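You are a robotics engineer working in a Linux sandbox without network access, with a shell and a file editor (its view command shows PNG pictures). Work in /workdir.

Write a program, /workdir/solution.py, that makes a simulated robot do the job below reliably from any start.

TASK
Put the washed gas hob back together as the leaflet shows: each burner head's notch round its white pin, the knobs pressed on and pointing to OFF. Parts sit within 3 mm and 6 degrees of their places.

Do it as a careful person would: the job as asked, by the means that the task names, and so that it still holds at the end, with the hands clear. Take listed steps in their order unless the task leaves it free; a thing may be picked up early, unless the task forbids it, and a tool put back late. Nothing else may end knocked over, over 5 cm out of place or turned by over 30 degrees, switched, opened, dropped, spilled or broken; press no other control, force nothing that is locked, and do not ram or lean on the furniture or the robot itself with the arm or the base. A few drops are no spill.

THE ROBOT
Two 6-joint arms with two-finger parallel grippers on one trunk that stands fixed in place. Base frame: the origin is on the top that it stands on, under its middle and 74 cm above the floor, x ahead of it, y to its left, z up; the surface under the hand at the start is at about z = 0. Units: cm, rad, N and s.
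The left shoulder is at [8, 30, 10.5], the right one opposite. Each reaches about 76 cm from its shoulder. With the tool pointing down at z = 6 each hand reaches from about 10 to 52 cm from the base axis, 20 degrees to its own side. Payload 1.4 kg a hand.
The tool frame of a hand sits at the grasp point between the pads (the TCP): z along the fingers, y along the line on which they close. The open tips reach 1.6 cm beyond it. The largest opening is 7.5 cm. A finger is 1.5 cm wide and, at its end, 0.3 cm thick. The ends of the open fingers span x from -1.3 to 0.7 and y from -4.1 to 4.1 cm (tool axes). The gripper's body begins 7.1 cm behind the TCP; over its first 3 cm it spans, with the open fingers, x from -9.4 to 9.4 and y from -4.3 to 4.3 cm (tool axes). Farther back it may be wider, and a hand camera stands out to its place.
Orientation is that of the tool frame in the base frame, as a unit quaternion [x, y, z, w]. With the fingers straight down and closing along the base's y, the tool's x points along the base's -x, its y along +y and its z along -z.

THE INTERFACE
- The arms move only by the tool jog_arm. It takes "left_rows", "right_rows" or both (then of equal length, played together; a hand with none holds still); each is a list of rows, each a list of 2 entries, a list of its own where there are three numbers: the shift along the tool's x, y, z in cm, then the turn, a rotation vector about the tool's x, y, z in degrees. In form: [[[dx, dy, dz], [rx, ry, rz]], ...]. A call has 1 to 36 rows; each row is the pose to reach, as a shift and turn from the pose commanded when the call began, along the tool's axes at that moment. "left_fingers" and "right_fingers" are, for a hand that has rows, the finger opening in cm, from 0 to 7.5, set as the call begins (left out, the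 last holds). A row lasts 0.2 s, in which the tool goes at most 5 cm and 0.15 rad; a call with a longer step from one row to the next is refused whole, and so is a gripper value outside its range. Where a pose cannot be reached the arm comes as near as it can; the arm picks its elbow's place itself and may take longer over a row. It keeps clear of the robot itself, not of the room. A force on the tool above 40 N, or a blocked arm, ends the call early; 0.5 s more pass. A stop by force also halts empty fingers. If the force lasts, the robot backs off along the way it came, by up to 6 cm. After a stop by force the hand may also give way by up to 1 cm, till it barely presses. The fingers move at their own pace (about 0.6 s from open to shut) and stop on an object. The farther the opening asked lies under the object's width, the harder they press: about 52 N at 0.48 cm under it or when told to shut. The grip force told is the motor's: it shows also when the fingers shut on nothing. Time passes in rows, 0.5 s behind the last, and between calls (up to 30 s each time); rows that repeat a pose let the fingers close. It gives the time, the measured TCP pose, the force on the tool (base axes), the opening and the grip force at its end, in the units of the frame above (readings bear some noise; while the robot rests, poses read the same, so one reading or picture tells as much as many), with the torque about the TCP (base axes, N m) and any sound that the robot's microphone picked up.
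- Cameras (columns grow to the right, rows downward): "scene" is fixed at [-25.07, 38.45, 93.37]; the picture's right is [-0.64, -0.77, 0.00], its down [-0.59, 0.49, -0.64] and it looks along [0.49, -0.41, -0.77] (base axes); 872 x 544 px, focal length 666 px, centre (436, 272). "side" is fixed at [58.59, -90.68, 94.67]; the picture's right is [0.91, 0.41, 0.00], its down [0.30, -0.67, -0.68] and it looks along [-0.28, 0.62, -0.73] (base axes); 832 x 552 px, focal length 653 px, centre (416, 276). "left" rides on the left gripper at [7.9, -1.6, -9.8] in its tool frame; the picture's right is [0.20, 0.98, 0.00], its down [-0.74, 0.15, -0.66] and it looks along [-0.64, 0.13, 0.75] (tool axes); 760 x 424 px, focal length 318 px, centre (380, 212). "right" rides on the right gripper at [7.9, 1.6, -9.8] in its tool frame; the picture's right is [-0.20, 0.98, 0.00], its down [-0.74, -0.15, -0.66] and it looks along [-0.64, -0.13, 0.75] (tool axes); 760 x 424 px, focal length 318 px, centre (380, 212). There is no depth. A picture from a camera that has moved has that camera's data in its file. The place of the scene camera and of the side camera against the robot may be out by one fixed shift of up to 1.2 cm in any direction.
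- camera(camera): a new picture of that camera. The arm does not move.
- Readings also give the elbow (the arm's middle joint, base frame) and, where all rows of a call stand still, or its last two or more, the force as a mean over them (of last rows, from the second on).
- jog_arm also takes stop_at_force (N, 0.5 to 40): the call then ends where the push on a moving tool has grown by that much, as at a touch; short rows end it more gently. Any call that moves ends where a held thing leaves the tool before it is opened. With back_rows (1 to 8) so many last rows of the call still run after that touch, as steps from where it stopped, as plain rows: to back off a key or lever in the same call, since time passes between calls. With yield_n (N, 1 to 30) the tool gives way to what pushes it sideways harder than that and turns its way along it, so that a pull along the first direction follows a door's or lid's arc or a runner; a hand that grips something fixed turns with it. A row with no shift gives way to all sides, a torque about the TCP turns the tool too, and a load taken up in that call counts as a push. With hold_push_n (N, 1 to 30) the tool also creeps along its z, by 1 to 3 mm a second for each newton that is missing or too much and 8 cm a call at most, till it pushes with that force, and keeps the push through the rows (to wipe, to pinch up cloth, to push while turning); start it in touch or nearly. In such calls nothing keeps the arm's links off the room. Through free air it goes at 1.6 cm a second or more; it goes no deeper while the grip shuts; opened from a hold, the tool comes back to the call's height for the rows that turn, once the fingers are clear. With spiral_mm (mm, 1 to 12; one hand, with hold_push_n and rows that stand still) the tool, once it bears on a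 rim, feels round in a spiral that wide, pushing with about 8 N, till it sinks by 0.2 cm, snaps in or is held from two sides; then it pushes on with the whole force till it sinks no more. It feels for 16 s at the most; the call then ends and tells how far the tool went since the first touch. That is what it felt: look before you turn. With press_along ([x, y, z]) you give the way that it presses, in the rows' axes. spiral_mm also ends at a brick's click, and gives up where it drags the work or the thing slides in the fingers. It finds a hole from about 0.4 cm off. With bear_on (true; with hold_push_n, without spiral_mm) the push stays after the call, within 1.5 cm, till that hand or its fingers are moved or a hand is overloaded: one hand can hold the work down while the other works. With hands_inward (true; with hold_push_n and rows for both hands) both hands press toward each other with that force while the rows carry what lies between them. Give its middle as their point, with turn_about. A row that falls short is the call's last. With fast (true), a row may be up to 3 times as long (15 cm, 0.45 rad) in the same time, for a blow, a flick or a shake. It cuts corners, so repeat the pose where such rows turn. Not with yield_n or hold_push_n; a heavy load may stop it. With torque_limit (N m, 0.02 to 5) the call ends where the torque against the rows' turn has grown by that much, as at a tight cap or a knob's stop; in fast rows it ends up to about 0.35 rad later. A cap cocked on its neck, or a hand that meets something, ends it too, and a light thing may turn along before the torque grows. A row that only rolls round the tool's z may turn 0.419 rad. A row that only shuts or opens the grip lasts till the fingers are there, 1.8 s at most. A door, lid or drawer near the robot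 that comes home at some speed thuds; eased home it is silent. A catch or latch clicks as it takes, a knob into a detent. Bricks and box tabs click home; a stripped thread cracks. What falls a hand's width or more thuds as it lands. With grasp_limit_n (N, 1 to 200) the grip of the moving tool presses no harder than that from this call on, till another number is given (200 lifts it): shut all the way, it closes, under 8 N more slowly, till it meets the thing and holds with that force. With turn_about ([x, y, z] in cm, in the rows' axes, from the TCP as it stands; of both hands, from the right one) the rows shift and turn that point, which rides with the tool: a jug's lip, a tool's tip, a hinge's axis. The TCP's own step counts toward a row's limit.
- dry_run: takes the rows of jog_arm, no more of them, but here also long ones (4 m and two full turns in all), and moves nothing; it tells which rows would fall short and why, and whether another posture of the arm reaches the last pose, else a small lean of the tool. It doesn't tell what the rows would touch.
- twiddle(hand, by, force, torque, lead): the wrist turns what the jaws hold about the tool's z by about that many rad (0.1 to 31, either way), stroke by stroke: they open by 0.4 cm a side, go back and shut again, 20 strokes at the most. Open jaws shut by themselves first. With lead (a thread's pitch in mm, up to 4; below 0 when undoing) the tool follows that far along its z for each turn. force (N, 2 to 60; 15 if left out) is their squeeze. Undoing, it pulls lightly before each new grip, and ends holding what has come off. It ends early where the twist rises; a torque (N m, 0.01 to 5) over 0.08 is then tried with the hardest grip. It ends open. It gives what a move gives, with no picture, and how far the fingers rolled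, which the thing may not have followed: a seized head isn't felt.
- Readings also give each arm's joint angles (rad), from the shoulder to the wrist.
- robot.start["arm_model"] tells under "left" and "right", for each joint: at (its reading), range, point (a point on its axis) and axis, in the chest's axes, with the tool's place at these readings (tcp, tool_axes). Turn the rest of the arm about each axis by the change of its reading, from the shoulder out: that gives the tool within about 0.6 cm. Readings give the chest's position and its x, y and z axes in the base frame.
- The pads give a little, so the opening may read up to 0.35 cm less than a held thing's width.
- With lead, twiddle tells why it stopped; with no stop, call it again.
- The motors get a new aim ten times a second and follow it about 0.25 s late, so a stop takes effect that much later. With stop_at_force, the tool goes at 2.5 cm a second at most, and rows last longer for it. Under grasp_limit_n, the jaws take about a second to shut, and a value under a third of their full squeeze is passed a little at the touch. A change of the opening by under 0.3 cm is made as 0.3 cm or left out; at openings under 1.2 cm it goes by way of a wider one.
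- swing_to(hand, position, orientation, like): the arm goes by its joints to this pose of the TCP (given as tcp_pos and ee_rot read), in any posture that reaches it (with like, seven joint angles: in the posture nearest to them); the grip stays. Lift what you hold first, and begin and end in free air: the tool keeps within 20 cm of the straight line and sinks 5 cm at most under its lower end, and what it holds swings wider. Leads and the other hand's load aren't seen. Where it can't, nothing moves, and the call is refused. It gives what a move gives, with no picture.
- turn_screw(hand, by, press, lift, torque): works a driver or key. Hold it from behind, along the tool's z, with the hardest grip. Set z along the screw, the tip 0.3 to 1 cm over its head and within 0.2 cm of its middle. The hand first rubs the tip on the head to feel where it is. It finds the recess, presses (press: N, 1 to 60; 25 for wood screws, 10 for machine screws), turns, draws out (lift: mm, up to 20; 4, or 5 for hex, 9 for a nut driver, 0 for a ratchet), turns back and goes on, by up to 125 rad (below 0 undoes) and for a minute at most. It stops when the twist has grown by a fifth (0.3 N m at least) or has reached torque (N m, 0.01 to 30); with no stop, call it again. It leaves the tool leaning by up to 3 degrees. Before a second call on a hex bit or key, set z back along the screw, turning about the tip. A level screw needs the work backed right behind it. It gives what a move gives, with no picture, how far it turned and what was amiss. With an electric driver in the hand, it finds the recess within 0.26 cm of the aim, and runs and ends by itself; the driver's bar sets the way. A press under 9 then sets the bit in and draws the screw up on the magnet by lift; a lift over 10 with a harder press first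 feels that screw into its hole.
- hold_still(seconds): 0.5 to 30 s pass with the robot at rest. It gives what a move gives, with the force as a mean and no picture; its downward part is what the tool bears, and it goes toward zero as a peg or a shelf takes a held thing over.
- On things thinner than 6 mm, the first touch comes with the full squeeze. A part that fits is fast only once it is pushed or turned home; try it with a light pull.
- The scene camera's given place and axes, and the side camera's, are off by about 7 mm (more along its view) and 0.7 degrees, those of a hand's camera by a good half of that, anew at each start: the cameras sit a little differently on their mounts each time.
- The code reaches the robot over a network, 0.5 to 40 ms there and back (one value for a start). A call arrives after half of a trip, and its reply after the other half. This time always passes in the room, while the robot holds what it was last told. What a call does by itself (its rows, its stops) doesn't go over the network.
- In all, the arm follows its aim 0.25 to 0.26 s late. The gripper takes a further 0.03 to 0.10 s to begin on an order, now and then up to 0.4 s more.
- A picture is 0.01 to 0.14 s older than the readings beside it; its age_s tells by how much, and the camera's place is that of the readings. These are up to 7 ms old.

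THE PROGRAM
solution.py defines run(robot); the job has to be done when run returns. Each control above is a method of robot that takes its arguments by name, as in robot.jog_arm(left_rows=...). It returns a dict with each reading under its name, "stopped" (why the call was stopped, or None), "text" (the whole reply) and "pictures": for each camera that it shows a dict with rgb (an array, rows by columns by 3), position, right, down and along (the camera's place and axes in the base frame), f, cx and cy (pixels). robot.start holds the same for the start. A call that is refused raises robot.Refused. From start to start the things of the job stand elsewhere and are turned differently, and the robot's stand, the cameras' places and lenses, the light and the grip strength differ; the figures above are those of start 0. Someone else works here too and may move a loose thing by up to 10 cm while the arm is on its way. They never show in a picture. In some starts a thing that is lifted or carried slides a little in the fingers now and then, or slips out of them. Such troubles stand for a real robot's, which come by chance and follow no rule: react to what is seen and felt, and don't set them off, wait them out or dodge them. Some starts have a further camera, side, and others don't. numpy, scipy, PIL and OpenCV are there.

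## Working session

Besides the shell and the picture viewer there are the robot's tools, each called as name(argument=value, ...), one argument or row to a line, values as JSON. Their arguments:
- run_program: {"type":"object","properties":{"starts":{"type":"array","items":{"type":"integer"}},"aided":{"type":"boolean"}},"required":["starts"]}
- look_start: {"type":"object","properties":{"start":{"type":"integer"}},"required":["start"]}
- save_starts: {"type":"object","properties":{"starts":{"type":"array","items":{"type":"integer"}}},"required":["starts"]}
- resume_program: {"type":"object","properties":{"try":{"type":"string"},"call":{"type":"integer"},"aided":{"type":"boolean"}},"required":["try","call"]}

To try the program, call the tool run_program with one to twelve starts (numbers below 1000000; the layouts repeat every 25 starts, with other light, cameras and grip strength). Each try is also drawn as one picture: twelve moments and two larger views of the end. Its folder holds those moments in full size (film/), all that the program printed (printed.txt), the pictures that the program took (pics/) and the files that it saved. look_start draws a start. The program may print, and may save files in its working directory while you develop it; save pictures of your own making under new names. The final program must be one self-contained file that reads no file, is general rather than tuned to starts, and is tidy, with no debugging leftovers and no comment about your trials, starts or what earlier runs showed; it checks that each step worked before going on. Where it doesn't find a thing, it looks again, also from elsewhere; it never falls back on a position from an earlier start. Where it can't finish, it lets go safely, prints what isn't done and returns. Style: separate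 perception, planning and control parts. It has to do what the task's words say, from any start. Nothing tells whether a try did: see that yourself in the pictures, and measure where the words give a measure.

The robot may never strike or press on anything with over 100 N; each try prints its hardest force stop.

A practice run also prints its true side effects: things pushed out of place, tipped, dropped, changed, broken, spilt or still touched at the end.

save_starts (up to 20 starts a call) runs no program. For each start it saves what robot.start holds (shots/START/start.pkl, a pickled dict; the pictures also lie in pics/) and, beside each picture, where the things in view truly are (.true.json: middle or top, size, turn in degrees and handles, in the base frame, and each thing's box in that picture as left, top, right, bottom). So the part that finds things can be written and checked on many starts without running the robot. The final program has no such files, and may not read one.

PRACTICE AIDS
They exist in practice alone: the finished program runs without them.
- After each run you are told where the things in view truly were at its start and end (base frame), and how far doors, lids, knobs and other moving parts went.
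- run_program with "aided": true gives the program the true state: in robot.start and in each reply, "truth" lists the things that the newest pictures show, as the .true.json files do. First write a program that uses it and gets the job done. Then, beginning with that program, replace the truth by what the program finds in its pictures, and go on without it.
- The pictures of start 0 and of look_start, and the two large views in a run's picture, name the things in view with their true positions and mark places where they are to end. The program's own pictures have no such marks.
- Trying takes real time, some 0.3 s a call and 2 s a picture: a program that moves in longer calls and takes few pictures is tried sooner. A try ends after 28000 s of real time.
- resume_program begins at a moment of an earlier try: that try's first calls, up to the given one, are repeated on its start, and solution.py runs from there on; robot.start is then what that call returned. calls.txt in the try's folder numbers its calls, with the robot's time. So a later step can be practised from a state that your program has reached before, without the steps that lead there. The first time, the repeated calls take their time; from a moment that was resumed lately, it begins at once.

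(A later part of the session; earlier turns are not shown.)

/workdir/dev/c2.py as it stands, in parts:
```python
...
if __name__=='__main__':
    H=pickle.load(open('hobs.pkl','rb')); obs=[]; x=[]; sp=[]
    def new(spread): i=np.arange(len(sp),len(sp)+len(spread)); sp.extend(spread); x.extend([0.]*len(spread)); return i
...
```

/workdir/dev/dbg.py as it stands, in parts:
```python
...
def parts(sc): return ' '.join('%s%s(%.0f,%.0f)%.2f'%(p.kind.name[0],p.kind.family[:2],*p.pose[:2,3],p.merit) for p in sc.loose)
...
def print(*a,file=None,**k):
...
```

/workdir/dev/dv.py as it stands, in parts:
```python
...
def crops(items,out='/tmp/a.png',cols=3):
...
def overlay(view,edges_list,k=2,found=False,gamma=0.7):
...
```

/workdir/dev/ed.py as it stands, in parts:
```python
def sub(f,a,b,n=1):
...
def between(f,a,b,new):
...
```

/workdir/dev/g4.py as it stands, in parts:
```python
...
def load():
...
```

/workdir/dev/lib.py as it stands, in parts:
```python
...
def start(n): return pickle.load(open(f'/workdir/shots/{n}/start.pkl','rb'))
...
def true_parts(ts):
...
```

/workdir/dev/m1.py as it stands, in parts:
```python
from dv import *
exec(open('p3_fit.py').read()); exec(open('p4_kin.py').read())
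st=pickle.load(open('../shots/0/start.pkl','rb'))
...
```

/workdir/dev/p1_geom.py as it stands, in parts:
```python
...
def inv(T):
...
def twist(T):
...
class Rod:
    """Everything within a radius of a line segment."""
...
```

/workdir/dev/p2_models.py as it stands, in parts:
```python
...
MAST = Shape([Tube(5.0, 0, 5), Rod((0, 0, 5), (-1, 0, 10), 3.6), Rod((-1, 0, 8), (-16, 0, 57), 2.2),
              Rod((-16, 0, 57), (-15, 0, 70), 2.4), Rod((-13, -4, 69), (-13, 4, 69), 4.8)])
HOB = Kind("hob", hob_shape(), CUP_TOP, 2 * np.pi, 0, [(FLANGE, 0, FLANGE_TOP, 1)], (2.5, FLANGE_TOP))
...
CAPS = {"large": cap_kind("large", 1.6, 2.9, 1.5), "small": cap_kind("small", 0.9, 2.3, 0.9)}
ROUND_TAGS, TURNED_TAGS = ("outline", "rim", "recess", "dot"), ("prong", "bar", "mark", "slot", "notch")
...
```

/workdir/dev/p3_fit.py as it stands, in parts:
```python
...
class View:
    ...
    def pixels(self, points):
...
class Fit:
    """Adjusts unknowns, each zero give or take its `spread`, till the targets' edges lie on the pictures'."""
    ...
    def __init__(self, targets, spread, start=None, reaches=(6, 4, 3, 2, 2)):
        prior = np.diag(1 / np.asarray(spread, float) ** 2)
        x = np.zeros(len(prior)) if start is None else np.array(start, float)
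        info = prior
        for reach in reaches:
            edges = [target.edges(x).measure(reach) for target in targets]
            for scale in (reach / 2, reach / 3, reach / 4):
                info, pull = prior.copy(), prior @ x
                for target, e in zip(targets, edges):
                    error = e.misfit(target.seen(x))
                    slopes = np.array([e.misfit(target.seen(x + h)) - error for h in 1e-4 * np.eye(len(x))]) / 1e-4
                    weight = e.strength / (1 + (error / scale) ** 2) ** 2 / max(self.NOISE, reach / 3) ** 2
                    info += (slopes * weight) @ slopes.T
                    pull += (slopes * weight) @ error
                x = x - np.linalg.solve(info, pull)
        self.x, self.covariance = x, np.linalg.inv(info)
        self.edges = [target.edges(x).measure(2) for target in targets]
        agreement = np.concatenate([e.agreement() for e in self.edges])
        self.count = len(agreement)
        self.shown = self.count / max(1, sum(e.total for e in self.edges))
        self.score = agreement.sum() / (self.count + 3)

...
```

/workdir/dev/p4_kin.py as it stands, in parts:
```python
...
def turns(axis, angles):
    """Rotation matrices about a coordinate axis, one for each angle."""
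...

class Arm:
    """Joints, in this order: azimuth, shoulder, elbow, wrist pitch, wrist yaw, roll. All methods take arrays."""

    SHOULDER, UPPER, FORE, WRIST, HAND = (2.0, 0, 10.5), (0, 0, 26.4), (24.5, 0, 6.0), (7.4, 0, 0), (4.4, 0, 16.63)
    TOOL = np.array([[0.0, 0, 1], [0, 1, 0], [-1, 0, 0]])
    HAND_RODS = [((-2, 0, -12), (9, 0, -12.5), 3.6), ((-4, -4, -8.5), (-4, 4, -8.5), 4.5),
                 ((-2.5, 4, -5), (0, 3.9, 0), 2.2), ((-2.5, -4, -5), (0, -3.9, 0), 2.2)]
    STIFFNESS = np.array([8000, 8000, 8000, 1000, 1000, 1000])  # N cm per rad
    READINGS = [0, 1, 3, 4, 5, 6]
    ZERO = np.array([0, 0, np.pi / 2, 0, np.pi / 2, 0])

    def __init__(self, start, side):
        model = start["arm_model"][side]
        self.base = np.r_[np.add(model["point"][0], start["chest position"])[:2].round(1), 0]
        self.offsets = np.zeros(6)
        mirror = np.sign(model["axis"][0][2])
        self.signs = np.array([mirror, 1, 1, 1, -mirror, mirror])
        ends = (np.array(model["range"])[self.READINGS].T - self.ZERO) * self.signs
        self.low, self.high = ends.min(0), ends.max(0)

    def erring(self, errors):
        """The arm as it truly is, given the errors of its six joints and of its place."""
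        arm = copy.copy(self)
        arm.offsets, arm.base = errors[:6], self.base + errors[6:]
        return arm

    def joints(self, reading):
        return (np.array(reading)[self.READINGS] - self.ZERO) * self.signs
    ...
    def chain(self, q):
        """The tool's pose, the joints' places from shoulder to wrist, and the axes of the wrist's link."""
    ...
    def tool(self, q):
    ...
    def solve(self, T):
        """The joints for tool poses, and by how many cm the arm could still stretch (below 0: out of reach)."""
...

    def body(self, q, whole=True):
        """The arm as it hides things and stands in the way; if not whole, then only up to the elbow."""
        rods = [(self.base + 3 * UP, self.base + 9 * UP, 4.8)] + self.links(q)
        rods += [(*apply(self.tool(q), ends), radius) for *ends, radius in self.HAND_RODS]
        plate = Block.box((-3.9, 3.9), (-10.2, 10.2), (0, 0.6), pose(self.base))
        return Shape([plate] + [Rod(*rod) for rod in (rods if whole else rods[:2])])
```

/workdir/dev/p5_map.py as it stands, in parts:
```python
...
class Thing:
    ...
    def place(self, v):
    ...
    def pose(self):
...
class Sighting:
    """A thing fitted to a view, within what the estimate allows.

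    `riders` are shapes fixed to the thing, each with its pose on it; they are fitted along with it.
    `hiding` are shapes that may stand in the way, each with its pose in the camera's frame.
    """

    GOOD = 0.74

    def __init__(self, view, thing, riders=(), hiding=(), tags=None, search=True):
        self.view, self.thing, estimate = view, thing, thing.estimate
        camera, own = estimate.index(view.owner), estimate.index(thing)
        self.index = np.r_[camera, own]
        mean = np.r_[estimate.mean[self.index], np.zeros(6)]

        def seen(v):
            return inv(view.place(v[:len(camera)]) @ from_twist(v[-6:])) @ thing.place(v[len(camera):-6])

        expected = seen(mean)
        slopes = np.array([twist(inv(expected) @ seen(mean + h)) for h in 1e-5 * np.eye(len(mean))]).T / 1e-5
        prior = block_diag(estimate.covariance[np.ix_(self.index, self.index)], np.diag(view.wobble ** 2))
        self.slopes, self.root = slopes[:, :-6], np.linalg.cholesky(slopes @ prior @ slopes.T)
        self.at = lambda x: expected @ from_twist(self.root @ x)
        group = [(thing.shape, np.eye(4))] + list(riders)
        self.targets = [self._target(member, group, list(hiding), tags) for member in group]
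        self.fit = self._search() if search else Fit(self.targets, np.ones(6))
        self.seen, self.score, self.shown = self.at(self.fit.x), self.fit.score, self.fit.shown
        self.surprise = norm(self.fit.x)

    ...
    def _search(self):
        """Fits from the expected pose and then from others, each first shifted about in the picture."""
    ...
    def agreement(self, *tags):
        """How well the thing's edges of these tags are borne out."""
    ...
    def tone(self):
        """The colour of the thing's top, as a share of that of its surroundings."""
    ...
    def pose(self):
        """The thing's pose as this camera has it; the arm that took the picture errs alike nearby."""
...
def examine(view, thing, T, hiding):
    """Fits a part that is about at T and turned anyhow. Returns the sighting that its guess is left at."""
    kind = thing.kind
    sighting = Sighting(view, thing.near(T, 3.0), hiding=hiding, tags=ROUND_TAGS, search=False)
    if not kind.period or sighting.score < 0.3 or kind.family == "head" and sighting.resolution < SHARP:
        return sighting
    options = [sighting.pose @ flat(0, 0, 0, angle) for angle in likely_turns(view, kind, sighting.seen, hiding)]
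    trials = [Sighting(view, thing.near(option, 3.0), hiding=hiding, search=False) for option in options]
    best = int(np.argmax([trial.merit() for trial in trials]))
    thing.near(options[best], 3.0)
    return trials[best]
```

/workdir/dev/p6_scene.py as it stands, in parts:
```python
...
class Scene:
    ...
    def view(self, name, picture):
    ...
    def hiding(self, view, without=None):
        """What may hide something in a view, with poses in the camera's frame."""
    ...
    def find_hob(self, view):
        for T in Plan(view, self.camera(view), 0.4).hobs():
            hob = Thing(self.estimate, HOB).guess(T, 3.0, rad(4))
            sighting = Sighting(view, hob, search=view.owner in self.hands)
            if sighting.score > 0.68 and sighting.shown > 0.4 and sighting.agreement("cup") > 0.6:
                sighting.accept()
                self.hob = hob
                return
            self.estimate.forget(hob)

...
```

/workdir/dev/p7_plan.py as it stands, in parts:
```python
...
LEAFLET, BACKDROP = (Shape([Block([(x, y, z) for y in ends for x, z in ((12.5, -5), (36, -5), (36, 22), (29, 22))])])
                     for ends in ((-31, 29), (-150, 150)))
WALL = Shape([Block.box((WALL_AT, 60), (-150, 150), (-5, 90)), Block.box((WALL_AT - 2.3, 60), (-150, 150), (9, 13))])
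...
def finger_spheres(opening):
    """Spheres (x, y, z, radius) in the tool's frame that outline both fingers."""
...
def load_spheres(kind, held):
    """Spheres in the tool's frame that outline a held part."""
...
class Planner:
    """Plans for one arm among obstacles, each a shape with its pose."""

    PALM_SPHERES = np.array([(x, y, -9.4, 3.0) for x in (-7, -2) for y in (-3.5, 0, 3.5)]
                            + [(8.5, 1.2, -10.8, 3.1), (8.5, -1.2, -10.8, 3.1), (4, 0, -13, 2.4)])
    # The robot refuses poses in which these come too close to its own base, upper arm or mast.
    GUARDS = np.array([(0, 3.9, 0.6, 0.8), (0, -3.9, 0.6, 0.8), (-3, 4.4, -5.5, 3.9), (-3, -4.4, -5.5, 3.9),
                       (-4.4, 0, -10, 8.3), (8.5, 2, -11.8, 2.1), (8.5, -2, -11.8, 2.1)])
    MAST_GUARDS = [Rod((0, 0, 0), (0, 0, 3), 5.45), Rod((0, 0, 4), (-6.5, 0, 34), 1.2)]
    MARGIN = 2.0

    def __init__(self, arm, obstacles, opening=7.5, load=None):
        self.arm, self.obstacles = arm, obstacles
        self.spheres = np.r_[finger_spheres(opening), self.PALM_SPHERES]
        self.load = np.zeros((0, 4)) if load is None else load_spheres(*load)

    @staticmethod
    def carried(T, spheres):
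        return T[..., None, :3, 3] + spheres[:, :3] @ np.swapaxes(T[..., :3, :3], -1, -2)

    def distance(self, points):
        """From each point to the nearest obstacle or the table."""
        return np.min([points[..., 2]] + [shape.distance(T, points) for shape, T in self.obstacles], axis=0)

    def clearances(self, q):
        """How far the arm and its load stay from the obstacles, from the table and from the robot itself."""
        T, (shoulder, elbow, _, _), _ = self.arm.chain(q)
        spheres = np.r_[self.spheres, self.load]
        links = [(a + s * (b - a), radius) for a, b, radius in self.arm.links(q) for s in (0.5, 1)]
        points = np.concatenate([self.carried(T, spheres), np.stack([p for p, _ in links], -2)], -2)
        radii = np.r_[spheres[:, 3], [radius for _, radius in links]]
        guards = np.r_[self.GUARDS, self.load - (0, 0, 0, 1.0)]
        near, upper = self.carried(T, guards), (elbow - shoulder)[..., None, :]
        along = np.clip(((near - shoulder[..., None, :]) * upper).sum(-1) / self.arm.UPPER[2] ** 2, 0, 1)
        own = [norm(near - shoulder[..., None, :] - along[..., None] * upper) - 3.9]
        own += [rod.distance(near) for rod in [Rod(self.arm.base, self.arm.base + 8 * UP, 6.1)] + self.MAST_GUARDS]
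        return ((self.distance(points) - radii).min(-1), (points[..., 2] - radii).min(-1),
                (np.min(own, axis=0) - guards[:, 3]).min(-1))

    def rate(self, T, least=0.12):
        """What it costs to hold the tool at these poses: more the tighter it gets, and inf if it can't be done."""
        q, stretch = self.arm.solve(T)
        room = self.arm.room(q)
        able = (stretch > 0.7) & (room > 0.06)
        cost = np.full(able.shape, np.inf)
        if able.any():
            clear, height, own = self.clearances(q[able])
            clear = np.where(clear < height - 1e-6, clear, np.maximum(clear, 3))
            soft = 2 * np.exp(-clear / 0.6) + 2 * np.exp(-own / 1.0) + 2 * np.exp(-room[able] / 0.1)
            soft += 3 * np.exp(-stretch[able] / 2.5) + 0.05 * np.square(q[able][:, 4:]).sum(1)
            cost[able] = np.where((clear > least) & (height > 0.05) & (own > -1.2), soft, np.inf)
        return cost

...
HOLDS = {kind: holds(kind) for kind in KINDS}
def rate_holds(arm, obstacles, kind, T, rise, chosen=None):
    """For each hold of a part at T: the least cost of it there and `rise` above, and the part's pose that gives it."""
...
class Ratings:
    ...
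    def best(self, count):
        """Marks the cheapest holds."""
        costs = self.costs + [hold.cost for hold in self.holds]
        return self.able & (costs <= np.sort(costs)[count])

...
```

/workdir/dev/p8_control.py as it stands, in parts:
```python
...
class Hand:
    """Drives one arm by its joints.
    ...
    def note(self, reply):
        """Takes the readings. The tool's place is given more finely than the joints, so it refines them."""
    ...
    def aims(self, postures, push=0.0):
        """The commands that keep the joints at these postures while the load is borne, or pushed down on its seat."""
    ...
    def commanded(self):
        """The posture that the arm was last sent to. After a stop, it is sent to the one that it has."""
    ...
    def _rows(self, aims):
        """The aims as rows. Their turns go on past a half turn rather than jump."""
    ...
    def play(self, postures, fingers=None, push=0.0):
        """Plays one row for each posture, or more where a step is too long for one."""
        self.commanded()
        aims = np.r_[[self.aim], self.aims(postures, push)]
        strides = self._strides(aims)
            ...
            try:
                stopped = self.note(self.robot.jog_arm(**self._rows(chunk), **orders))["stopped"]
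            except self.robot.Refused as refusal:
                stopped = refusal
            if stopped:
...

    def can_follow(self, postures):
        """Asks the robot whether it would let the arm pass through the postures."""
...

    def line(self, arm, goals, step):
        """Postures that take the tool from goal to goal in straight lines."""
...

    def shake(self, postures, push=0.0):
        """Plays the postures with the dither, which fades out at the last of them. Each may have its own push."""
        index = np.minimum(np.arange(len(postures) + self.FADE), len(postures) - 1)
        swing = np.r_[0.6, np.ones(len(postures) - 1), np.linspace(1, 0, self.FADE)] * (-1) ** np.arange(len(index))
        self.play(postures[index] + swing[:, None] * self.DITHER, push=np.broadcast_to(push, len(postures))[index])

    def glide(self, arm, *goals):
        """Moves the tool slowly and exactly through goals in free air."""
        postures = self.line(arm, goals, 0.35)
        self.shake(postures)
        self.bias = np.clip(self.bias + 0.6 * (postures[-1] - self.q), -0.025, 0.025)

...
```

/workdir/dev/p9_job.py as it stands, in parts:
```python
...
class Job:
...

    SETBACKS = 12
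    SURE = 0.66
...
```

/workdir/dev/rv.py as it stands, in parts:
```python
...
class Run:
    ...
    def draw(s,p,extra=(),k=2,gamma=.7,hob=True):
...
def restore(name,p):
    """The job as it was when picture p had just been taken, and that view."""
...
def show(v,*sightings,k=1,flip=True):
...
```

```bash
cd /workdir/dev; cat > /tmp/e.py <<'E'
from ed import *
sub('p4_kin.py','''        self.offsets = np.zeros(6)
        mirror''','''        self.offsets, self.ideal = np.zeros(6), self
        mirror''')
sub('p4_kin.py','''    ZERO = np.array([0, 0, np.pi / 2, 0, np.pi / 2, 0])
''','''    ZERO = np.array([0, 0, np.pi / 2, 0, np.pi / 2, 0])

    # The robot doesn't let these spheres on the right hand into these rods. The left arm is the mirror image.
    FINGER_GUARDS = np.array([(0.1, 0, 1, 1.3), (-1.5, -0.9, -2.3, 3), (-7.3, 0.7, -6.8, 3.1), (-0.2, 1.3, -5.3, 2)])
    SIDE_GUARDS = np.array([(-4.7, 5.9, -10.4, 0.2), (-8.9, 3.4, -5.5, 0.9), (-7.3, 1.5, -9.6, 3.2)])
    PALM_GUARDS = np.array([(10.5, 0, -10.3, -0.2), (8.5, 1.8, -11.3, 2.1), (-5, 1, -12, 5)])
    TURRET_RODS = [Rod((1.4, -2, 10.5), (3.2, 0.2, 9.4), 3.3), Rod((2.6, 0.3, 10.7), (1, 0.3, 12.5), 3.6)]
    UPPER_ROD = Rod((0.7, -0.8, 3.2), (-4.1, 0.3, 23), 3.6)
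    FOOT_ROD, COLUMN_ROD = Rod((0, -7.2, 3.6), (0, 7.2, 3.6), 4), Rod((0, 0, 0), (0, 0, 9.6), 5.7)
    MAST_RODS = [Rod((1.5, 0, 1.9), (-1.1, 0, 7.4), 3.9), Rod((1.4, 0, 4.6), (-8.1, 0, 33.4), 1.6)]
''')
sub('p4_kin.py','''    def body(self, q, whole=True):''','''    def leeway(self, q, opening, load):
        """How far the hand and its load, given as spheres, stay from where the robot is in its own way."""
        arm, mirror = self.ideal, (1, -np.sign(self.base[1]), 1)
        paired = np.r_[self.FINGER_GUARDS + (0, opening / 2, 0, 0), self.SIDE_GUARDS]
        spheres = np.r_[paired, paired * (1, -1, 1, 1), self.PALM_GUARDS * (*mirror, 1), load - (0, 0, 0, 1)]
        T, (shoulder, *_), _ = arm.chain(q)
        hand, turret = carried(T, spheres), turns(2, q[..., 0])
        near = [rod.distance((hand - arm.base) @ turret * mirror) for rod in self.TURRET_RODS]
        near.append(self.UPPER_ROD.distance((hand - shoulder[..., None, :]) @ turret @ turns(1, q[..., 1]) * mirror))
        links, radii = link_spheres(arm.links(q)[2:])
        points, other = np.concatenate([hand, links], -2), arm.base * (1, -1, 1)
        fixed = [rod.distance(points) for rod in self.MAST_RODS] + [self.COLUMN_ROD.distance(points - other)]
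        fixed += [self.FOOT_ROD.distance(points - base) for base in (arm.base, other)]
        return np.minimum((np.min(near, axis=0) - spheres[:, 3]).min(-1),
                          (np.min(fixed, axis=0) - np.r_[spheres[:, 3], radii + 0.5]).min(-1))

    def body(self, q, whole=True):''')
sub('p4_kin.py','''class Arm:''','''def carried(T, spheres):
    """Where spheres (x, y, z, radius) in the tool's frame are, for each tool pose."""
    return T[..., None, :3, 3] + spheres[:, :3] @ np.swapaxes(T[..., :3, :3], -1, -2)


def link_spheres(links):
    """Places and radii of spheres at the middle and the end of each link."""
    return (np.stack([a + s * (b - a) for a, b, _ in links for s in (0.5, 1)], -2),
            np.repeat([radius for *_, radius in links], 2))


class Arm:''')
between('p7_plan.py','''    # The robot refuses poses in which these''','''    def distance(self, points):''','''    MARGIN = 2.0

    def __init__(self, arm, obstacles, opening=7.5, load=None):
        self.arm, self.obstacles, self.opening = arm, obstacles, opening
        self.load = np.zeros((0, 4)) if load is None else load_spheres(*load)
        self.spheres = np.r_[finger_spheres(opening), self.PALM_SPHERES, self.load]

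''')
between('p7_plan.py','''        T, (shoulder, elbow, _, _), _ = self.arm.chain(q)''','''    def rate(self''','''        links, radii = link_spheres(self.arm.links(q))
        points = np.concatenate([carried(self.arm.tool(q), self.spheres), links], -2)
        radii = np.r_[self.spheres[:, 3], radii]
        return ((self.distance(points) - radii).min(-1), (points[..., 2] - radii).min(-1),
                self.arm.leeway(q, self.opening, self.load))

''')
sub('p7_plan.py','2 * np.exp(-own / 1.0)','6 * np.exp(-own / 0.8)')
sub('p7_plan.py','(own > -1.2)','(own > 0)')
E
python3 /tmp/e.py; cat ed.py; sed -n 25,75p p7_plan.py
```

```text
def sub(f,a,b,n=1):
    s=open(f).read(); assert s.count(a)>=1,(f,a); open(f,'w').write(s.replace(a,b) if n==0 else s.replace(a,b,n))
def between(f,a,b,new):
    s=open(f).read(); i=s.index(a); j=s.index(b,i+1) if b else len(s); open(f,'w').write(s[:i]+new+s[j:])
    rings = ((kind.radius, low), (kind.radius, kind.height), (kind.radius / 2, 0))
    points = np.concatenate([np.c_[r * np.cos(a), r * np.sin(a), 0 * a + z] for r, z in rings])
    return np.c_[apply(held, points), np.zeros(len(points))]


class Planner:
    """Plans for one arm among obstacles, each a shape with its pose."""

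    PALM_SPHERES = np.array([(x, y, -9.4, 3.0) for x in (-7, -2) for y in (-3.5, 0, 3.5)]
                            + [(8.5, 1.2, -10.8, 3.1), (8.5, -1.2, -10.8, 3.1), (4, 0, -13, 2.4)])
    # The robot refuses poses in which these come too close to its own base, upper arm or mast.
    GUARDS = np.array([(0, 3.9, 0.6, 0.8), (0, -3.9, 0.6, 0.8), (-3, 4.4, -5.5, 3.9), (-3, -4.4, -5.5, 3.9),
                       (-4.4, 0, -10, 8.3), (8.5, 2, -11.8, 2.1), (8.5, -2, -11.8, 2.1)])
    MAST_GUARDS = [Rod((0, 0, 0), (0, 0, 3), 5.45), Rod((0, 0, 4), (-6.5, 0, 34), 1.2)]
    MARGIN = 2.0

    def __init__(self, arm, obstacles, opening=7.5, load=None):
        self.arm, self.obstacles = arm, obstacles
        self.spheres = np.r_[finger_spheres(opening), self.PALM_SPHERES]
        self.load = np.zeros((0, 4)) if load is None else load_spheres(*load)

    @staticmethod
    def carried(T, spheres):
        return T[..., None, :3, 3] + spheres[:, :3] @ np.swapaxes(T[..., :3, :3], -1, -2)

    def distance(self, points):
        """From each point to the nearest obstacle or the table."""
        return np.min([points[..., 2]] + [shape.distance(T, points) for shape, T in self.obstacles], axis=0)

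    def clearances(self, q):
        """How far the arm and its load stay from the obstacles, from the table and from the robot itself."""
        T, (shoulder, elbow, _, _), _ = self.arm.chain(q)
        spheres = np.r_[self.spheres, self.load]
        links = [(a + s * (b - a), radius) for a, b, radius in self.arm.links(q) for s in (0.5, 1)]
        points = np.concatenate([self.carried(T, spheres), np.stack([p for p, _ in links], -2)], -2)
        radii = np.r_[spheres[:, 3], [radius for _, radius in links]]
        guards = np.r_[self.GUARDS, self.load - (0, 0, 0, 1.0)]
        near, upper = self.carried(T, guards), (elbow - shoulder)[..., None, :]
        along = np.clip(((near - shoulder[..., None, :]) * upper).sum(-1) / self.arm.UPPER[2] ** 2, 0, 1)
        own = [norm(near - shoulder[..., None, :] - along[..., None] * upper) - 3.9]
        own += [rod.distance(near) for rod in [Rod(self.arm.base, self.arm.base + 8 * UP, 6.1)] + self.MAST_GUARDS]
        return ((self.distance(points) - radii).min(-1), (points[..., 2] - radii).min(-1),
                (np.min(own, axis=0) - guards[:, 3]).min(-1))

    def rate(self, T, least=0.12):
        """What it costs to hold the tool at these poses: more the tighter it gets, and inf if it can't be done."""
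        q, stretch = self.arm.solve(T)
        room = self.arm.room(q)
        able = (stretch > 0.7) & (room > 0.06)
        cost = np.full(able.shape, np.inf)
        if able.any():Traceback (most recent call last):
  File "/tmp/e.py", line 1, in <module>
    from ed import *
ModuleNotFoundError: No module named 'ed'
```

```bash
cd /workdir/dev; PYTHONPATH=. python3 /tmp/e.py; cat > s2.py <<'E'
from lib import *
for d in sorted(glob.glob('/workdir/runs/017_*')):
    log,sn=pickle.load(open(d+'/log.pkl','rb')); st=start(int(d.split('start')[1])%25); o=[]; ok=[]
    for i,(n,k,r) in enumerate(log):
        if n=='jog_arm' and isinstance(r,dict):
            s='left' if 'left_rows' in k else 'right'; a=Arm(st,s); q=a.joints(r[s+'_joint angles']); w=r[s+'_gripper_width']
            c=a.leeway(q,w,np.zeros((0,4))); cd=a.leeway(q+np.array([[1],[-1]])*Hand.DITHER,w,np.zeros((0,4))).min()
            if 'meet' in r['text']: o.append((round(c,1),round(cd,1)))
            elif len(k[s+'_rows'])>15: ok.append((round(c,1),round(cd,1)))
    print(d[-8:],np.array(o).tolist()[:8],'ok',np.array(sorted(ok)[:5]).tolist())
E
python3 s2.py | cut -c1-260; cat /tmp/r1 /tmp/r2; ls ../runs/017*/snaps.pkl
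```

```text
7_start0 [] ok [[0.5, 0.1], [1.4, 1.1], [1.6, 1.3], [2.0, 1.7], [2.1, 1.7]]
7_start1 [] ok [[1.9, 1.6], [2.0, 1.6], [2.0, 1.6], [3.5, 3.2], [3.6, 3.3]]
_start10 [[-0.1, -0.2], [-0.1, -0.2], [-0.0, -0.2], [0.2, 0.1], [0.3, 0.0], [0.3, -0.0], [0.3, -0.0], [0.3, -0.0]] ok [[-0.1, -0.3], [0.0, -0.1], [0.1, -0.1], [0.1, -0.1], [0.1, 0.1]]
_start11 [[0.2, -0.1], [0.2, -0.1]] ok [[0.1, -0.2], [0.2, -0.2], [0.3, 0.0], [0.3, 0.0], [0.4, 0.0]]
7_start2 [[0.2, -0.1], [0.2, -0.1], [0.3, 0.0]] ok [[0.3, -0.0], [0.9, 0.7], [1.0, 0.7], [2.1, 1.8], [3.1, 3.0]]
7_start3 [] ok [[0.1, -0.2], [0.4, 0.0], [2.0, 1.6], [2.0, 1.7], [5.9, 5.5]]
7_start4 [] ok [[4.8, 4.2], [8.4, 8.2], [8.5, 8.2], [9.6, 9.2], [9.9, 9.7]]
7_start5 [] ok [[1.9, 1.5], [1.9, 1.5], [3.2, 3.0], [3.8, 3.5], [4.2, 3.8]]
7_start6 [] ok [[12.8, 12.6], [15.2, 15.1], [15.2, 15.1], [15.3, 15.2], [15.3, 15.2]]
7_start7 [[0.3, -0.1], [0.4, -0.0]] ok [[1.9, 1.6], [2.0, 1.6], [2.0, 1.6], [2.1, 1.7], [4.3, 4.2]]
7_start8 [] ok [[1.8, 1.3], [2.0, 1.5], [3.4, 3.0], [6.2, 5.8], [13.4, 13.1]]
7_start9 [[0.7, 0.6], [0.7, 0.5]] ok [[0.8, 0.6], [0.8, 0.6], [1.5, 1.4], [2.5, 2.2], [2.5, 2.2]]
Trying again: the small burner cap isn't where it was.
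Trying again: the small burner cap isn't where it was.
Trying again: the small burner cap isn't where it was.
Trying again: the small burner cap isn't where it was.
Trying again: the small burner cap isn't where it was.
Trying again: the small burner cap isn't where it was.
Trying again: the small burner cap isn't where it was.
Trying again: the small burner cap isn't where it was.
Trying again: the small burner cap isn't where it was.
Trying again: the small burner cap isn't where it was.
Trying again: the small burner cap isn't where it was.
Trying again: the small burner cap isn't where it was.
EXC ring>", line 2086, in work
  File "<string>", line 2127, in g
  File "<string>", line 2044, in serve
  File "<string>", line 2127, in g
  File "<string>", line 1897, in locate
  File "<string>", line 2127, in g
  File "<string>", line 1878, in watch
x.Mishap: the small burner cap isn't where it was

017_start8 77 77
../runs/017_start8/snaps.pkl
```

```bash
cd /workdir/dev; cat > /tmp/e.py <<'E'
from ed import *
sub('p8_control.py','''                stopped = self.note(self.robot.jog_arm(**self._rows(chunk), **orders))["stopped"]
''','''                reply = self.note(self.robot.jog_arm(**self._rows(chunk), **orders))
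                stopped = reply["stopped"] or "out of reach" in reply["text"] and "it fell short"
''')
between('p8_control.py','''    def can_follow''','''    def line(''','''    def allows(self, postures):
        """Asks the robot whether it would let the arm take these postures, one after the other."""
        try:
            return "fall short" not in self.robot.dry_run(**self._rows(self.aims(postures)))["text"]
        except self.robot.Refused:
            return True

    def can_follow(self, postures):
        legs = zip([self.commanded(), *postures], postures)
        return self.allows(np.concatenate([np.linspace(a, b, 9)[1:] for a, b in legs]))

''')
between('p8_control.py','''    def shake''','''    def glide(''','''    def shake(self, postures, push=0.0):
        """Plays the postures with as much dither as there is room for. It fades out at the last of them."""
        index = np.minimum(np.arange(len(postures) + self.FADE), len(postures) - 1)
        swing = np.r_[0.6, np.ones(len(postures) - 1), np.linspace(1, 0, self.FADE)] * (-1) ** np.arange(len(index))
        samples = postures[np.linspace(0, len(postures) - 1, 6).astype(int), None]
        for dither in np.outer((1, 0.6, 0.3), self.DITHER):
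            if self.allows((samples + [dither, -dither]).reshape(-1, 6)):
                break
        self.play(postures[index] + swing[:, None] * dither, push=np.broadcast_to(push, len(postures))[index])

''')
sub('p8_control.py','''        index = np.minimum(np.arange(len(postures) + self.FADE)''','''        self.commanded()
        index = np.minimum(np.arange(len(postures) + self.FADE)''')
sub('p7_plan.py','np.sort(costs)[count]','np.sort(costs)[:count][-1]')
sub('p9_job.py','SETBACKS = 12','SETBACKS = 20')
E
PYTHONPATH=. python3 /tmp/e.py; cat > s3.py <<'E'
from lib import *
# best leeway over feasible holds at the pick, for all layouts
H=pickle.load(open('hobs.pkl','rb'))
for n in range(25):
    st=start(n); P=H[n][0]; tp=true_parts(true_things(n)); arms={s:Arm(st,s) for s in('left','right')}; out=[]
    for i,(k,T) in enumerate(tp):
        order=['ring','head','cap','support','knob']
        obs=[(HOB.shape,P),(LEAFLET,P),(WALL,P),(MAST,np.eye(4))]+[(k2.shape,T2) for j,(k2,T2) in enumerate(tp) if j!=i and order.index(k2.family)>=order.index(k.family)]
        best=[]
        for s,a in arms.items():
            c,fr=rate_holds(a,obs,k,T,4); c=c+[h.cost for h in HOLDS[k]]; j=c.argmin(); h=HOLDS[k][j]
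            best.append((c[j],a.leeway(a.solve(fr[j]@h.tool)[0],h.opening,np.zeros((0,4))),s[0]))
        c,l,s=min(best)
        if c>3 or l<2: out.append(f"{k.name.split()[0][0]}{k.family[0]}:{s}{c:.1f}/{l:.1f}")
    print(n,len(tp),' '.join(out))
E
python3 s3.py
```

```text
0 10 sh:r2.4/1.6 kk:r1.5/1.9
1 10 lh:r2.9/1.9 kk:r4.9/1.2
2 10 kk:r3.3/1.3
3 10 sh:r5.1/0.9 kk:r4.2/0.8
4 10 ps:l3.1/30.3 kk:l5.9/1.3
5 10 ps:r4.3/30.9
6 10 
7 10 kk:r4.7/8.0
8 10 ps:r4.0/32.6
9 10 ps:r3.2/32.9
10 10 
11 10 lc:l4.0/0.9 ps:l3.3/30.4
12 10 
13 10 kk:r3.9/25.5
14 10 sh:r5.0/0.9 kk:l3.0/2.6
15 10 
16 10 sh:r3.4/30.7 sc:l2.3/1.3 ps:r10.6/32.5
17 10 ps:l10.5/30.7
18 10 ps:l4.7/30.0 kk:l8.5/0.6
19 10 
20 9 kk:r1.5/1.5
21 10 kk:r6.6/1.2
22 10 ps:l3.7/30.6
23 10 sh:r1.7/1.7
24 10 
```

```bash
cd /workdir/dev; ./tr 017_start8 'MISHAP|comb|serve|pick|watch' 0 200 | sed -n 22,40p | cut -c1-220; ps aux | grep replay | head -3
```

```text
[284 c107 p38 t195] pick right cost 0.6 lean 10 at [-0.02 -0.    2.72] open 6.6
[289 c110 p39 t201]   watch small burner head sc 0.86 n 169 sur 1.7 (19.44 -37.75 0.05 | -0.1 -0.1 -171.2) in tool (0.90 0.09 6.78 | -1
[293 c112 p40 t208]   watch small burner head sc 0.88 n 162 sur 1.6 (19.46 -37.77 0.08 | -0.4 -0.2 -171.2) in tool (0.39 -0.23 2.49 | -
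[297 c114 p41 t212]   watch small burner head sc 0.88 n 164 sur 1.2 (19.41 -37.80 0.05 | -0.6 -0.3 -171.4) in tool (0.61 0.02 2.80 | -1
[339 c129 p46 t243] === serve the large burner cap
[345 c132 p47 t248]   watch large burner cap sc 0.73 n 86 sur 0.5 (20.58 -46.92 -0.02 | -0.0 0.1 -0.0) in tool (1.67 -0.42 8.96 | -
[346 c132 p47 t248] pick right cost 1.0 lean 20 at [-0.04  0.    2.04] open 7.5
[349 c135 p48 t251]   watch large burner cap sc 0.79 n 86 sur 1.0 (20.64 -46.99 0.01 | -0.3 0.1 -0.0) in tool (1.92 -0.01 5.68 | -
[353 c137 p49 t257]   watch large burner cap sc 0.71 n 86 sur 1.3 (20.71 -46.89 0.02 | -0.3 0.2 0.0) in tool (0.47 0.01 1.91 | -1
[399 c154 p55 t293] === serve the small burner cap
[405 c157 p56 t298] comb right psu(57,-69)0.76 psu(55,25)0.80 kkn(23,-5)0.82 kkn(23,-30)0.84
[405 c157 p56 t298] MISHAP in watch the small burner cap isn't where it was
[406 c158 p56 t300] === serve the small burner cap
[409 c161 p57 t303] comb right psu(57,-69)0.76 psu(55,25)0.80 kkn(23,-5)0.82 kkn(23,-30)0.84 sca(17,17)0.85
[413 c164 p58 t305] comb right psu(57,-69)0.76 psu(55,25)0.80 kkn(23,-5)0.82 kkn(23,-30)0.84
[413 c164 p58 t305] MISHAP in watch the small burner cap isn't where it was
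[414 c165 p58 t307] === serve the small burner cap
[419 c168 p59 t310] comb right psu(57,-69)0.76 psu(55,25)0.80 kkn(23,-5)0.82 kkn(23,-30)0.84 sca(17,17)0.82
[424 c171 p60 t312] comb right psu(57,-69)0.76 psu(55,25)0.80 kkn(23,-5)0.82 kkn(23,-30)0.84 sca(17,17)0.69
agent     5027  0.0  0.0   4320  2652 ?        S    20:03   0:00 grep replay
```

```bash
cd /workdir/dev; cat > s4.py <<'E'
from rv import *
ims=[]
for p in (56,58):
    j,v=restore('017_start8',p); sc=j.scene; part=sc.parts(CAPS['small'])[0]; before=part.pose; print(twist(before),[t['centre'] for t in j.truth if 'small burner cap' in t['name']])
    hid=sc.hiding(v,part)
    s=Sighting(v,part.near(before,1.0),hiding=hid,tags=ROUND_TAGS); s2=examine(v,part,s.pose,hid)
    print(s.score,s2.score,s2.shown,s2.tone(),s2.resolution); ims.append(show(v,s2))
crops(ims,cols=1)
E
python3 s4.py
```

```text
[18.1  16.74  0.    0.    0.   -0.  ] [[17.6, 16.1, 0.8]]
0.5857355363440957 0.3394700094187723 1.0 [0.31 0.31 0.32] 16.234172260411192
[17.16 17.    0.    0.    0.   -0.  ] [[17.6, 16.1, 0.8]]
0.5266368351053163 0.3582770251090475 1.0 [0.31 0.32 0.34] 15.665461789696606
```

View /tmp/a.png

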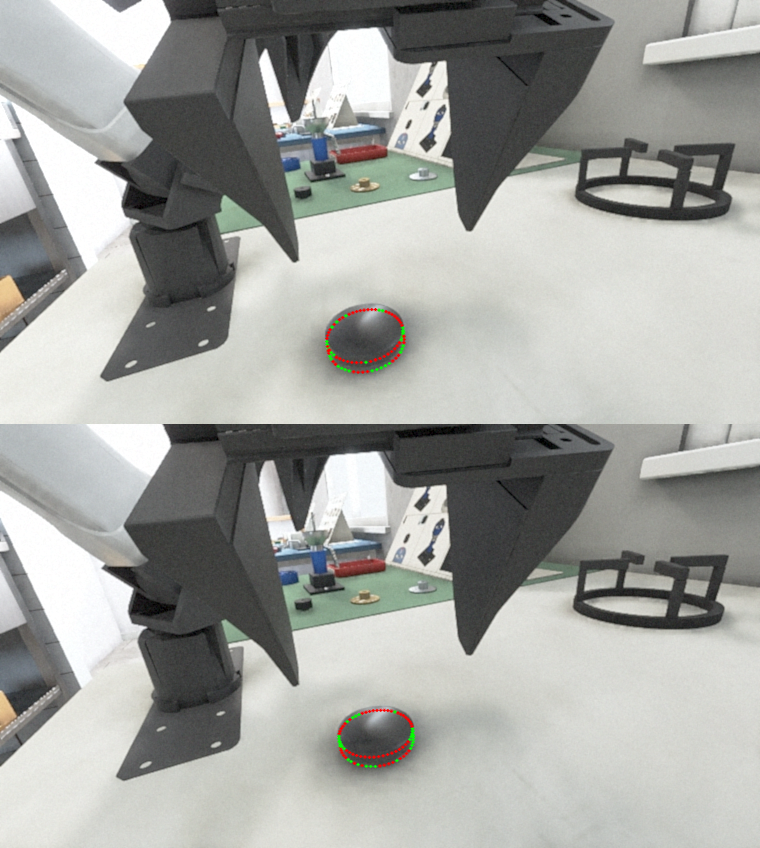

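```bash
cd /workdir/dev; cat > s4.py <<'E'
from rv import *
ims=[]
def crop(v,s,k=5,r=55,raw=False):
    c=v.pixels(s.seen[:3,3]).astype(int); im=overlay(v,[] if raw else s.fit.edges,k,gamma=.7)
    return im[max(0,(c[1]-r)*k):(c[1]+r)*k,max(0,(c[0]-r)*k):(c[0]+r)*k][::-1,::-1]
if __name__=='__main__':
  for p in (56,58):
    j,v=restore('017_start8',p); sc=j.scene; part=sc.parts(CAPS['small'])[0]; before=part.pose
    hid=sc.hiding(v,part)
    s=Sighting(v,part.near(before,1.0),hiding=hid,tags=ROUND_TAGS); print(twist(s.pose),s.surprise); s2=examine(v,part,s.pose,hid);print(twist(s2.pose),s2.surprise)
    ims+=[crop(v,s,4,raw=True),crop(v,s,4),crop(v,s2,4)]
  crops(ims,cols=3)
E
python3 s4.py
```

```text
[16.81 16.94  0.35  0.01 -0.    0.  ] 3.445912042823835
[16.78 16.98 -0.06 -0.    0.    0.  ] 0.5577251658721634
[16.91 17.12  0.26  0.01 -0.    0.  ] 2.4162594546058136
[16.84 17.15 -0.    0.   -0.    0.  ] 0.08536798467863188
```

View /tmp/a.png

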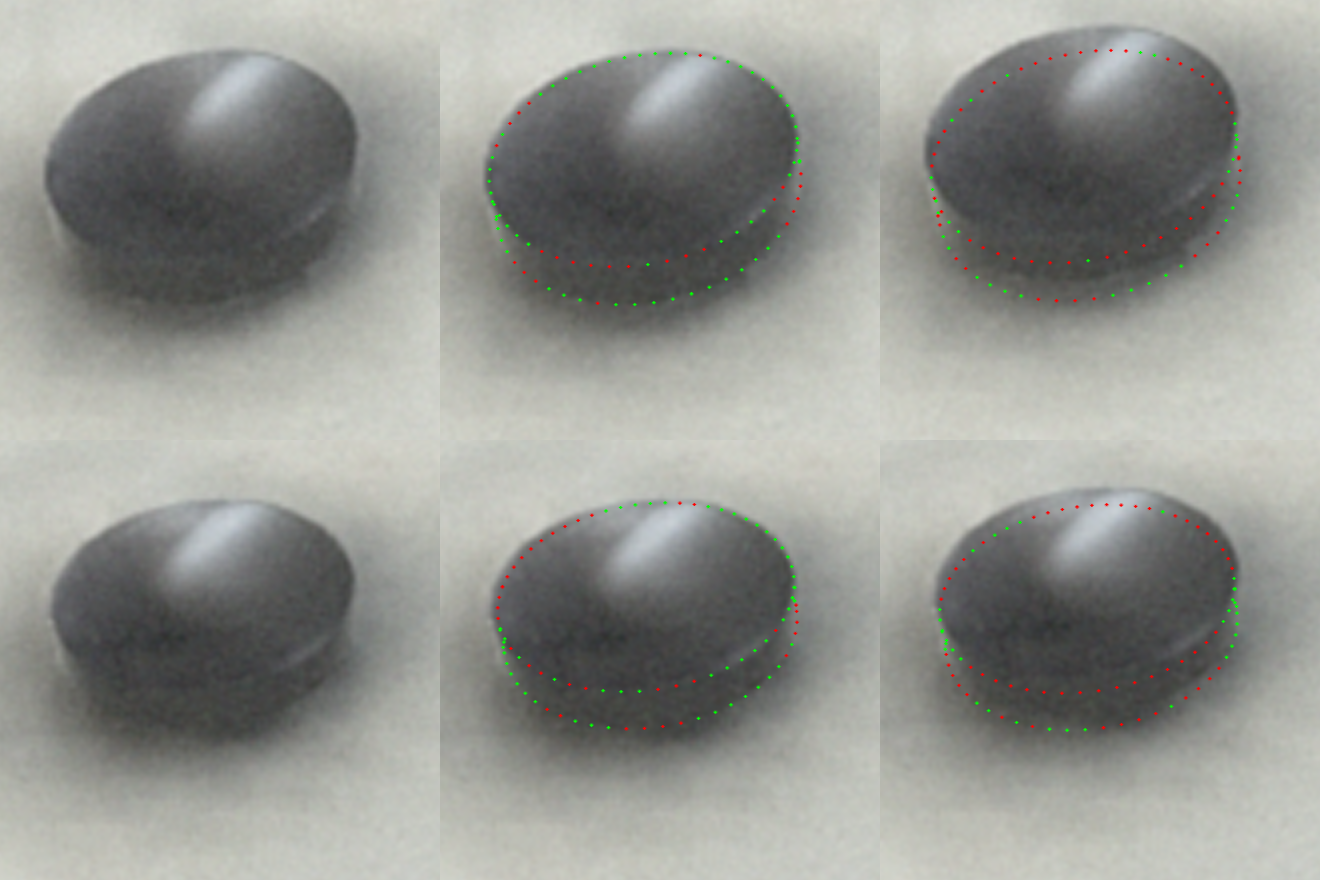

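```bash
cd /workdir/dev; cat > /tmp/e.py <<'E'
from ed import *
sub('p3_fit.py','''        self.score = agreement.sum() / (self.count + 3)''','''        faint = np.concatenate([e.shape.dark & (e.sign == 0) for e in self.edges])
        self.score = agreement.sum() / (np.where(faint, agreement, 1).sum() + 3)''')
sub('p5_map.py','''    `hiding` are shapes that may stand in the way, each with its pose in the camera's frame.
''','''    `hiding` are shapes that may stand in the way, each with its pose in the camera's frame.
    The fit sets out from the pose `start` if there is one; if not, the thing is searched for.
''')
sub('p5_map.py','tags=None, search=True):','tags=None, start=None):')
sub('p5_map.py','''        self.fit = self._search() if search else Fit(self.targets, np.ones(6))
''','''        if start is None:
            self.fit = self._search()
        else:
            start = inv(view.place(mean[:len(camera)])) @ start
            self.fit = Fit(self.targets, np.ones(6), np.linalg.solve(self.root, twist(inv(expected) @ start)))
''')
sub('p5_map.py','tags=ROUND_TAGS, search=False)','tags=ROUND_TAGS, start=T)')
sub('p5_map.py','hiding=hiding, search=False) for option','hiding=hiding, start=option) for option')
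sub('p6_scene.py','search=view.owner in self.hands)','start=None if view.owner in self.hands else T)')
E
PYTHONPATH=. python3 /tmp/e.py; python3 s4.py; ls ../runs/017*/snaps.pkl; ./tr 017_start3 'MISHAP|serve|pick|gauge|insert|  hob|measure|CONF' 0 200 | sed -n 14,50p | cut -c1-200
```

```text
[16.81 16.94  0.35  0.01 -0.    0.  ] 3.445912042823835
[16.77 16.87  0.45  0.02 -0.    0.  ] 4.129743042383677
[16.91 17.12  0.26  0.01 -0.    0.  ] 2.4162594546058136
[16.85 17.02  0.37  0.01 -0.    0.  ] 3.380955495371541
../runs/017_start8/snaps.pkl
[176 c70 p25 t118]   gauge (0.34 0.17 0.10 | 2.4 -1.9 -0.2) lag [ 0.16 -0.14  0.2 ] w 0.27
[181 c72 p26 t120]   gauge (0.15 0.08 0.79 | 0.8 -0.6 -0.2) lag [-0.15  0.04 -0.25] w 0.27
[195 c75 p27 t130]   gauge (0.21 0.12 0.22 | 1.6 -0.9 0.2) lag [ 0.18 -0.11  0.26] w 0.27
[205 c79 p28 t137] CONFIRMED the small burner's spill ring (0.11 -0.02 -0.11 | 1.6 -3.2 -0.0)
[205 c79 p28 t137] === serve the large burner's spill ring
[219 c84 p29 t145]     hob None
[233 c93 p32 t158] pick left cost 2.7 lean 30 at [-0.27 -5.78  1.98] open 2.2
[246 c103 p36 t174] insert the large burner's spill ring
[250 c106 p37 t177]     hob None
[250 c106 p37 t177] MISHAP in gauge the hob doesn't show well
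[279 c115 p38 t203] === serve the large burner's spill ring
[283 c118 p39 t205] pick left cost 2.8 lean 30 at [-0.27  5.78  1.98] open 2.2
[297 c126 p42 t218] insert the large burner's spill ring
[306 c129 p43 t223]     hob None
[306 c129 p43 t223] MISHAP in gauge the hob doesn't show well
[339 c138 p44 t250] === serve the large burner's spill ring
[341 c141 p45 t252] pick right cost 2.6 lean 30 at [-0.27 -5.78  1.98] open 2.2
[358 c151 p48 t269] insert the large burner's spill ring
[364 c154 p49 t274]   gauge (0.13 0.06 4.24 | -0.4 0.7 -0.2) lag [ 0.07  0.09 -0.08] w 0.33
[375 c156 p50 t281]   gauge (0.15 0.02 1.23 | 0.6 0.1 -0.1) lag [0.05 0.04 0.09] w 0.33
[389 c159 p51 t292]   gauge (-0.10 -0.05 -0.09 | 1.1 -0.6 -0.1) lag [-0.11 -0.08  0.05] w 0.33
[399 c163 p52 t300] CONFIRMED the large burner's spill ring (0.17 0.22 -0.22 | -0.1 -0.5 0.0)
[399 c163 p52 t300] === serve the large burner head
[409 c168 p53 t308] pick left cost 4.1 lean 35 at [ 0.33 -0.2   2.77] open 7.5
[423 c176 p56 t323] insert the large burner head
[432 c179 p57 t329]   gauge (0.15 -0.62 2.74 | -0.6 -0.8 -0.3) lag [-0.05  0.24  0.27] w 5.58
[439 c181 p58 t335]   gauge (-0.09 0.21 1.69 | 0.0 0.1 -0.1) lag [ 0.1  -0.14  0.03] w 5.58
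[447 c183 p59 t340]   gauge (-0.11 0.20 1.85 | 0.2 0.3 -0.0) lag [ 0.14 -0.17  0.21] w 5.58
[459 c186 p60 t352]   gauge (0.06 -0.08 0.14 | -0.7 -0.7 -0.2) lag [-0.03  0.15  0.11] w 5.58
[467 c190 p61 t359]     hob None
[474 c193 p62 t361] CONFIRMED the large burner head (-0.04 -0.13 0.08 | -0.1 -0.2 -0.4)
[474 c193 p62 t361] === serve the small burner head
[487 c198 p63 t371] pick right cost 3.0 lean 5 at [-0.05  0.    2.67] open 6.6
[488 c199 p63 t371] MISHAP in move the right arm finds no free way
[489 c200 p63 t376] === serve the small burner head
[489 c200 p63 t376] pick right cost 5.9 lean 20 at [0.1  0.14 2.72] open 6.6
[502 c208 p66 t390] insert the small burner head
```

```bash
cd /workdir/dev; cat > s5.py <<'E'
from rv import *
r=Run('017_start3')
crops([r.draw(p,k=1)[::-1,::-1] for p in (29,37,61,68)],cols=2)
E
python3 s5.py; cat /tmp/r1 | tail -2; ls ../runs/017*/snaps.pkl
```

```text
../runs/017_start8/snaps.pkl
```

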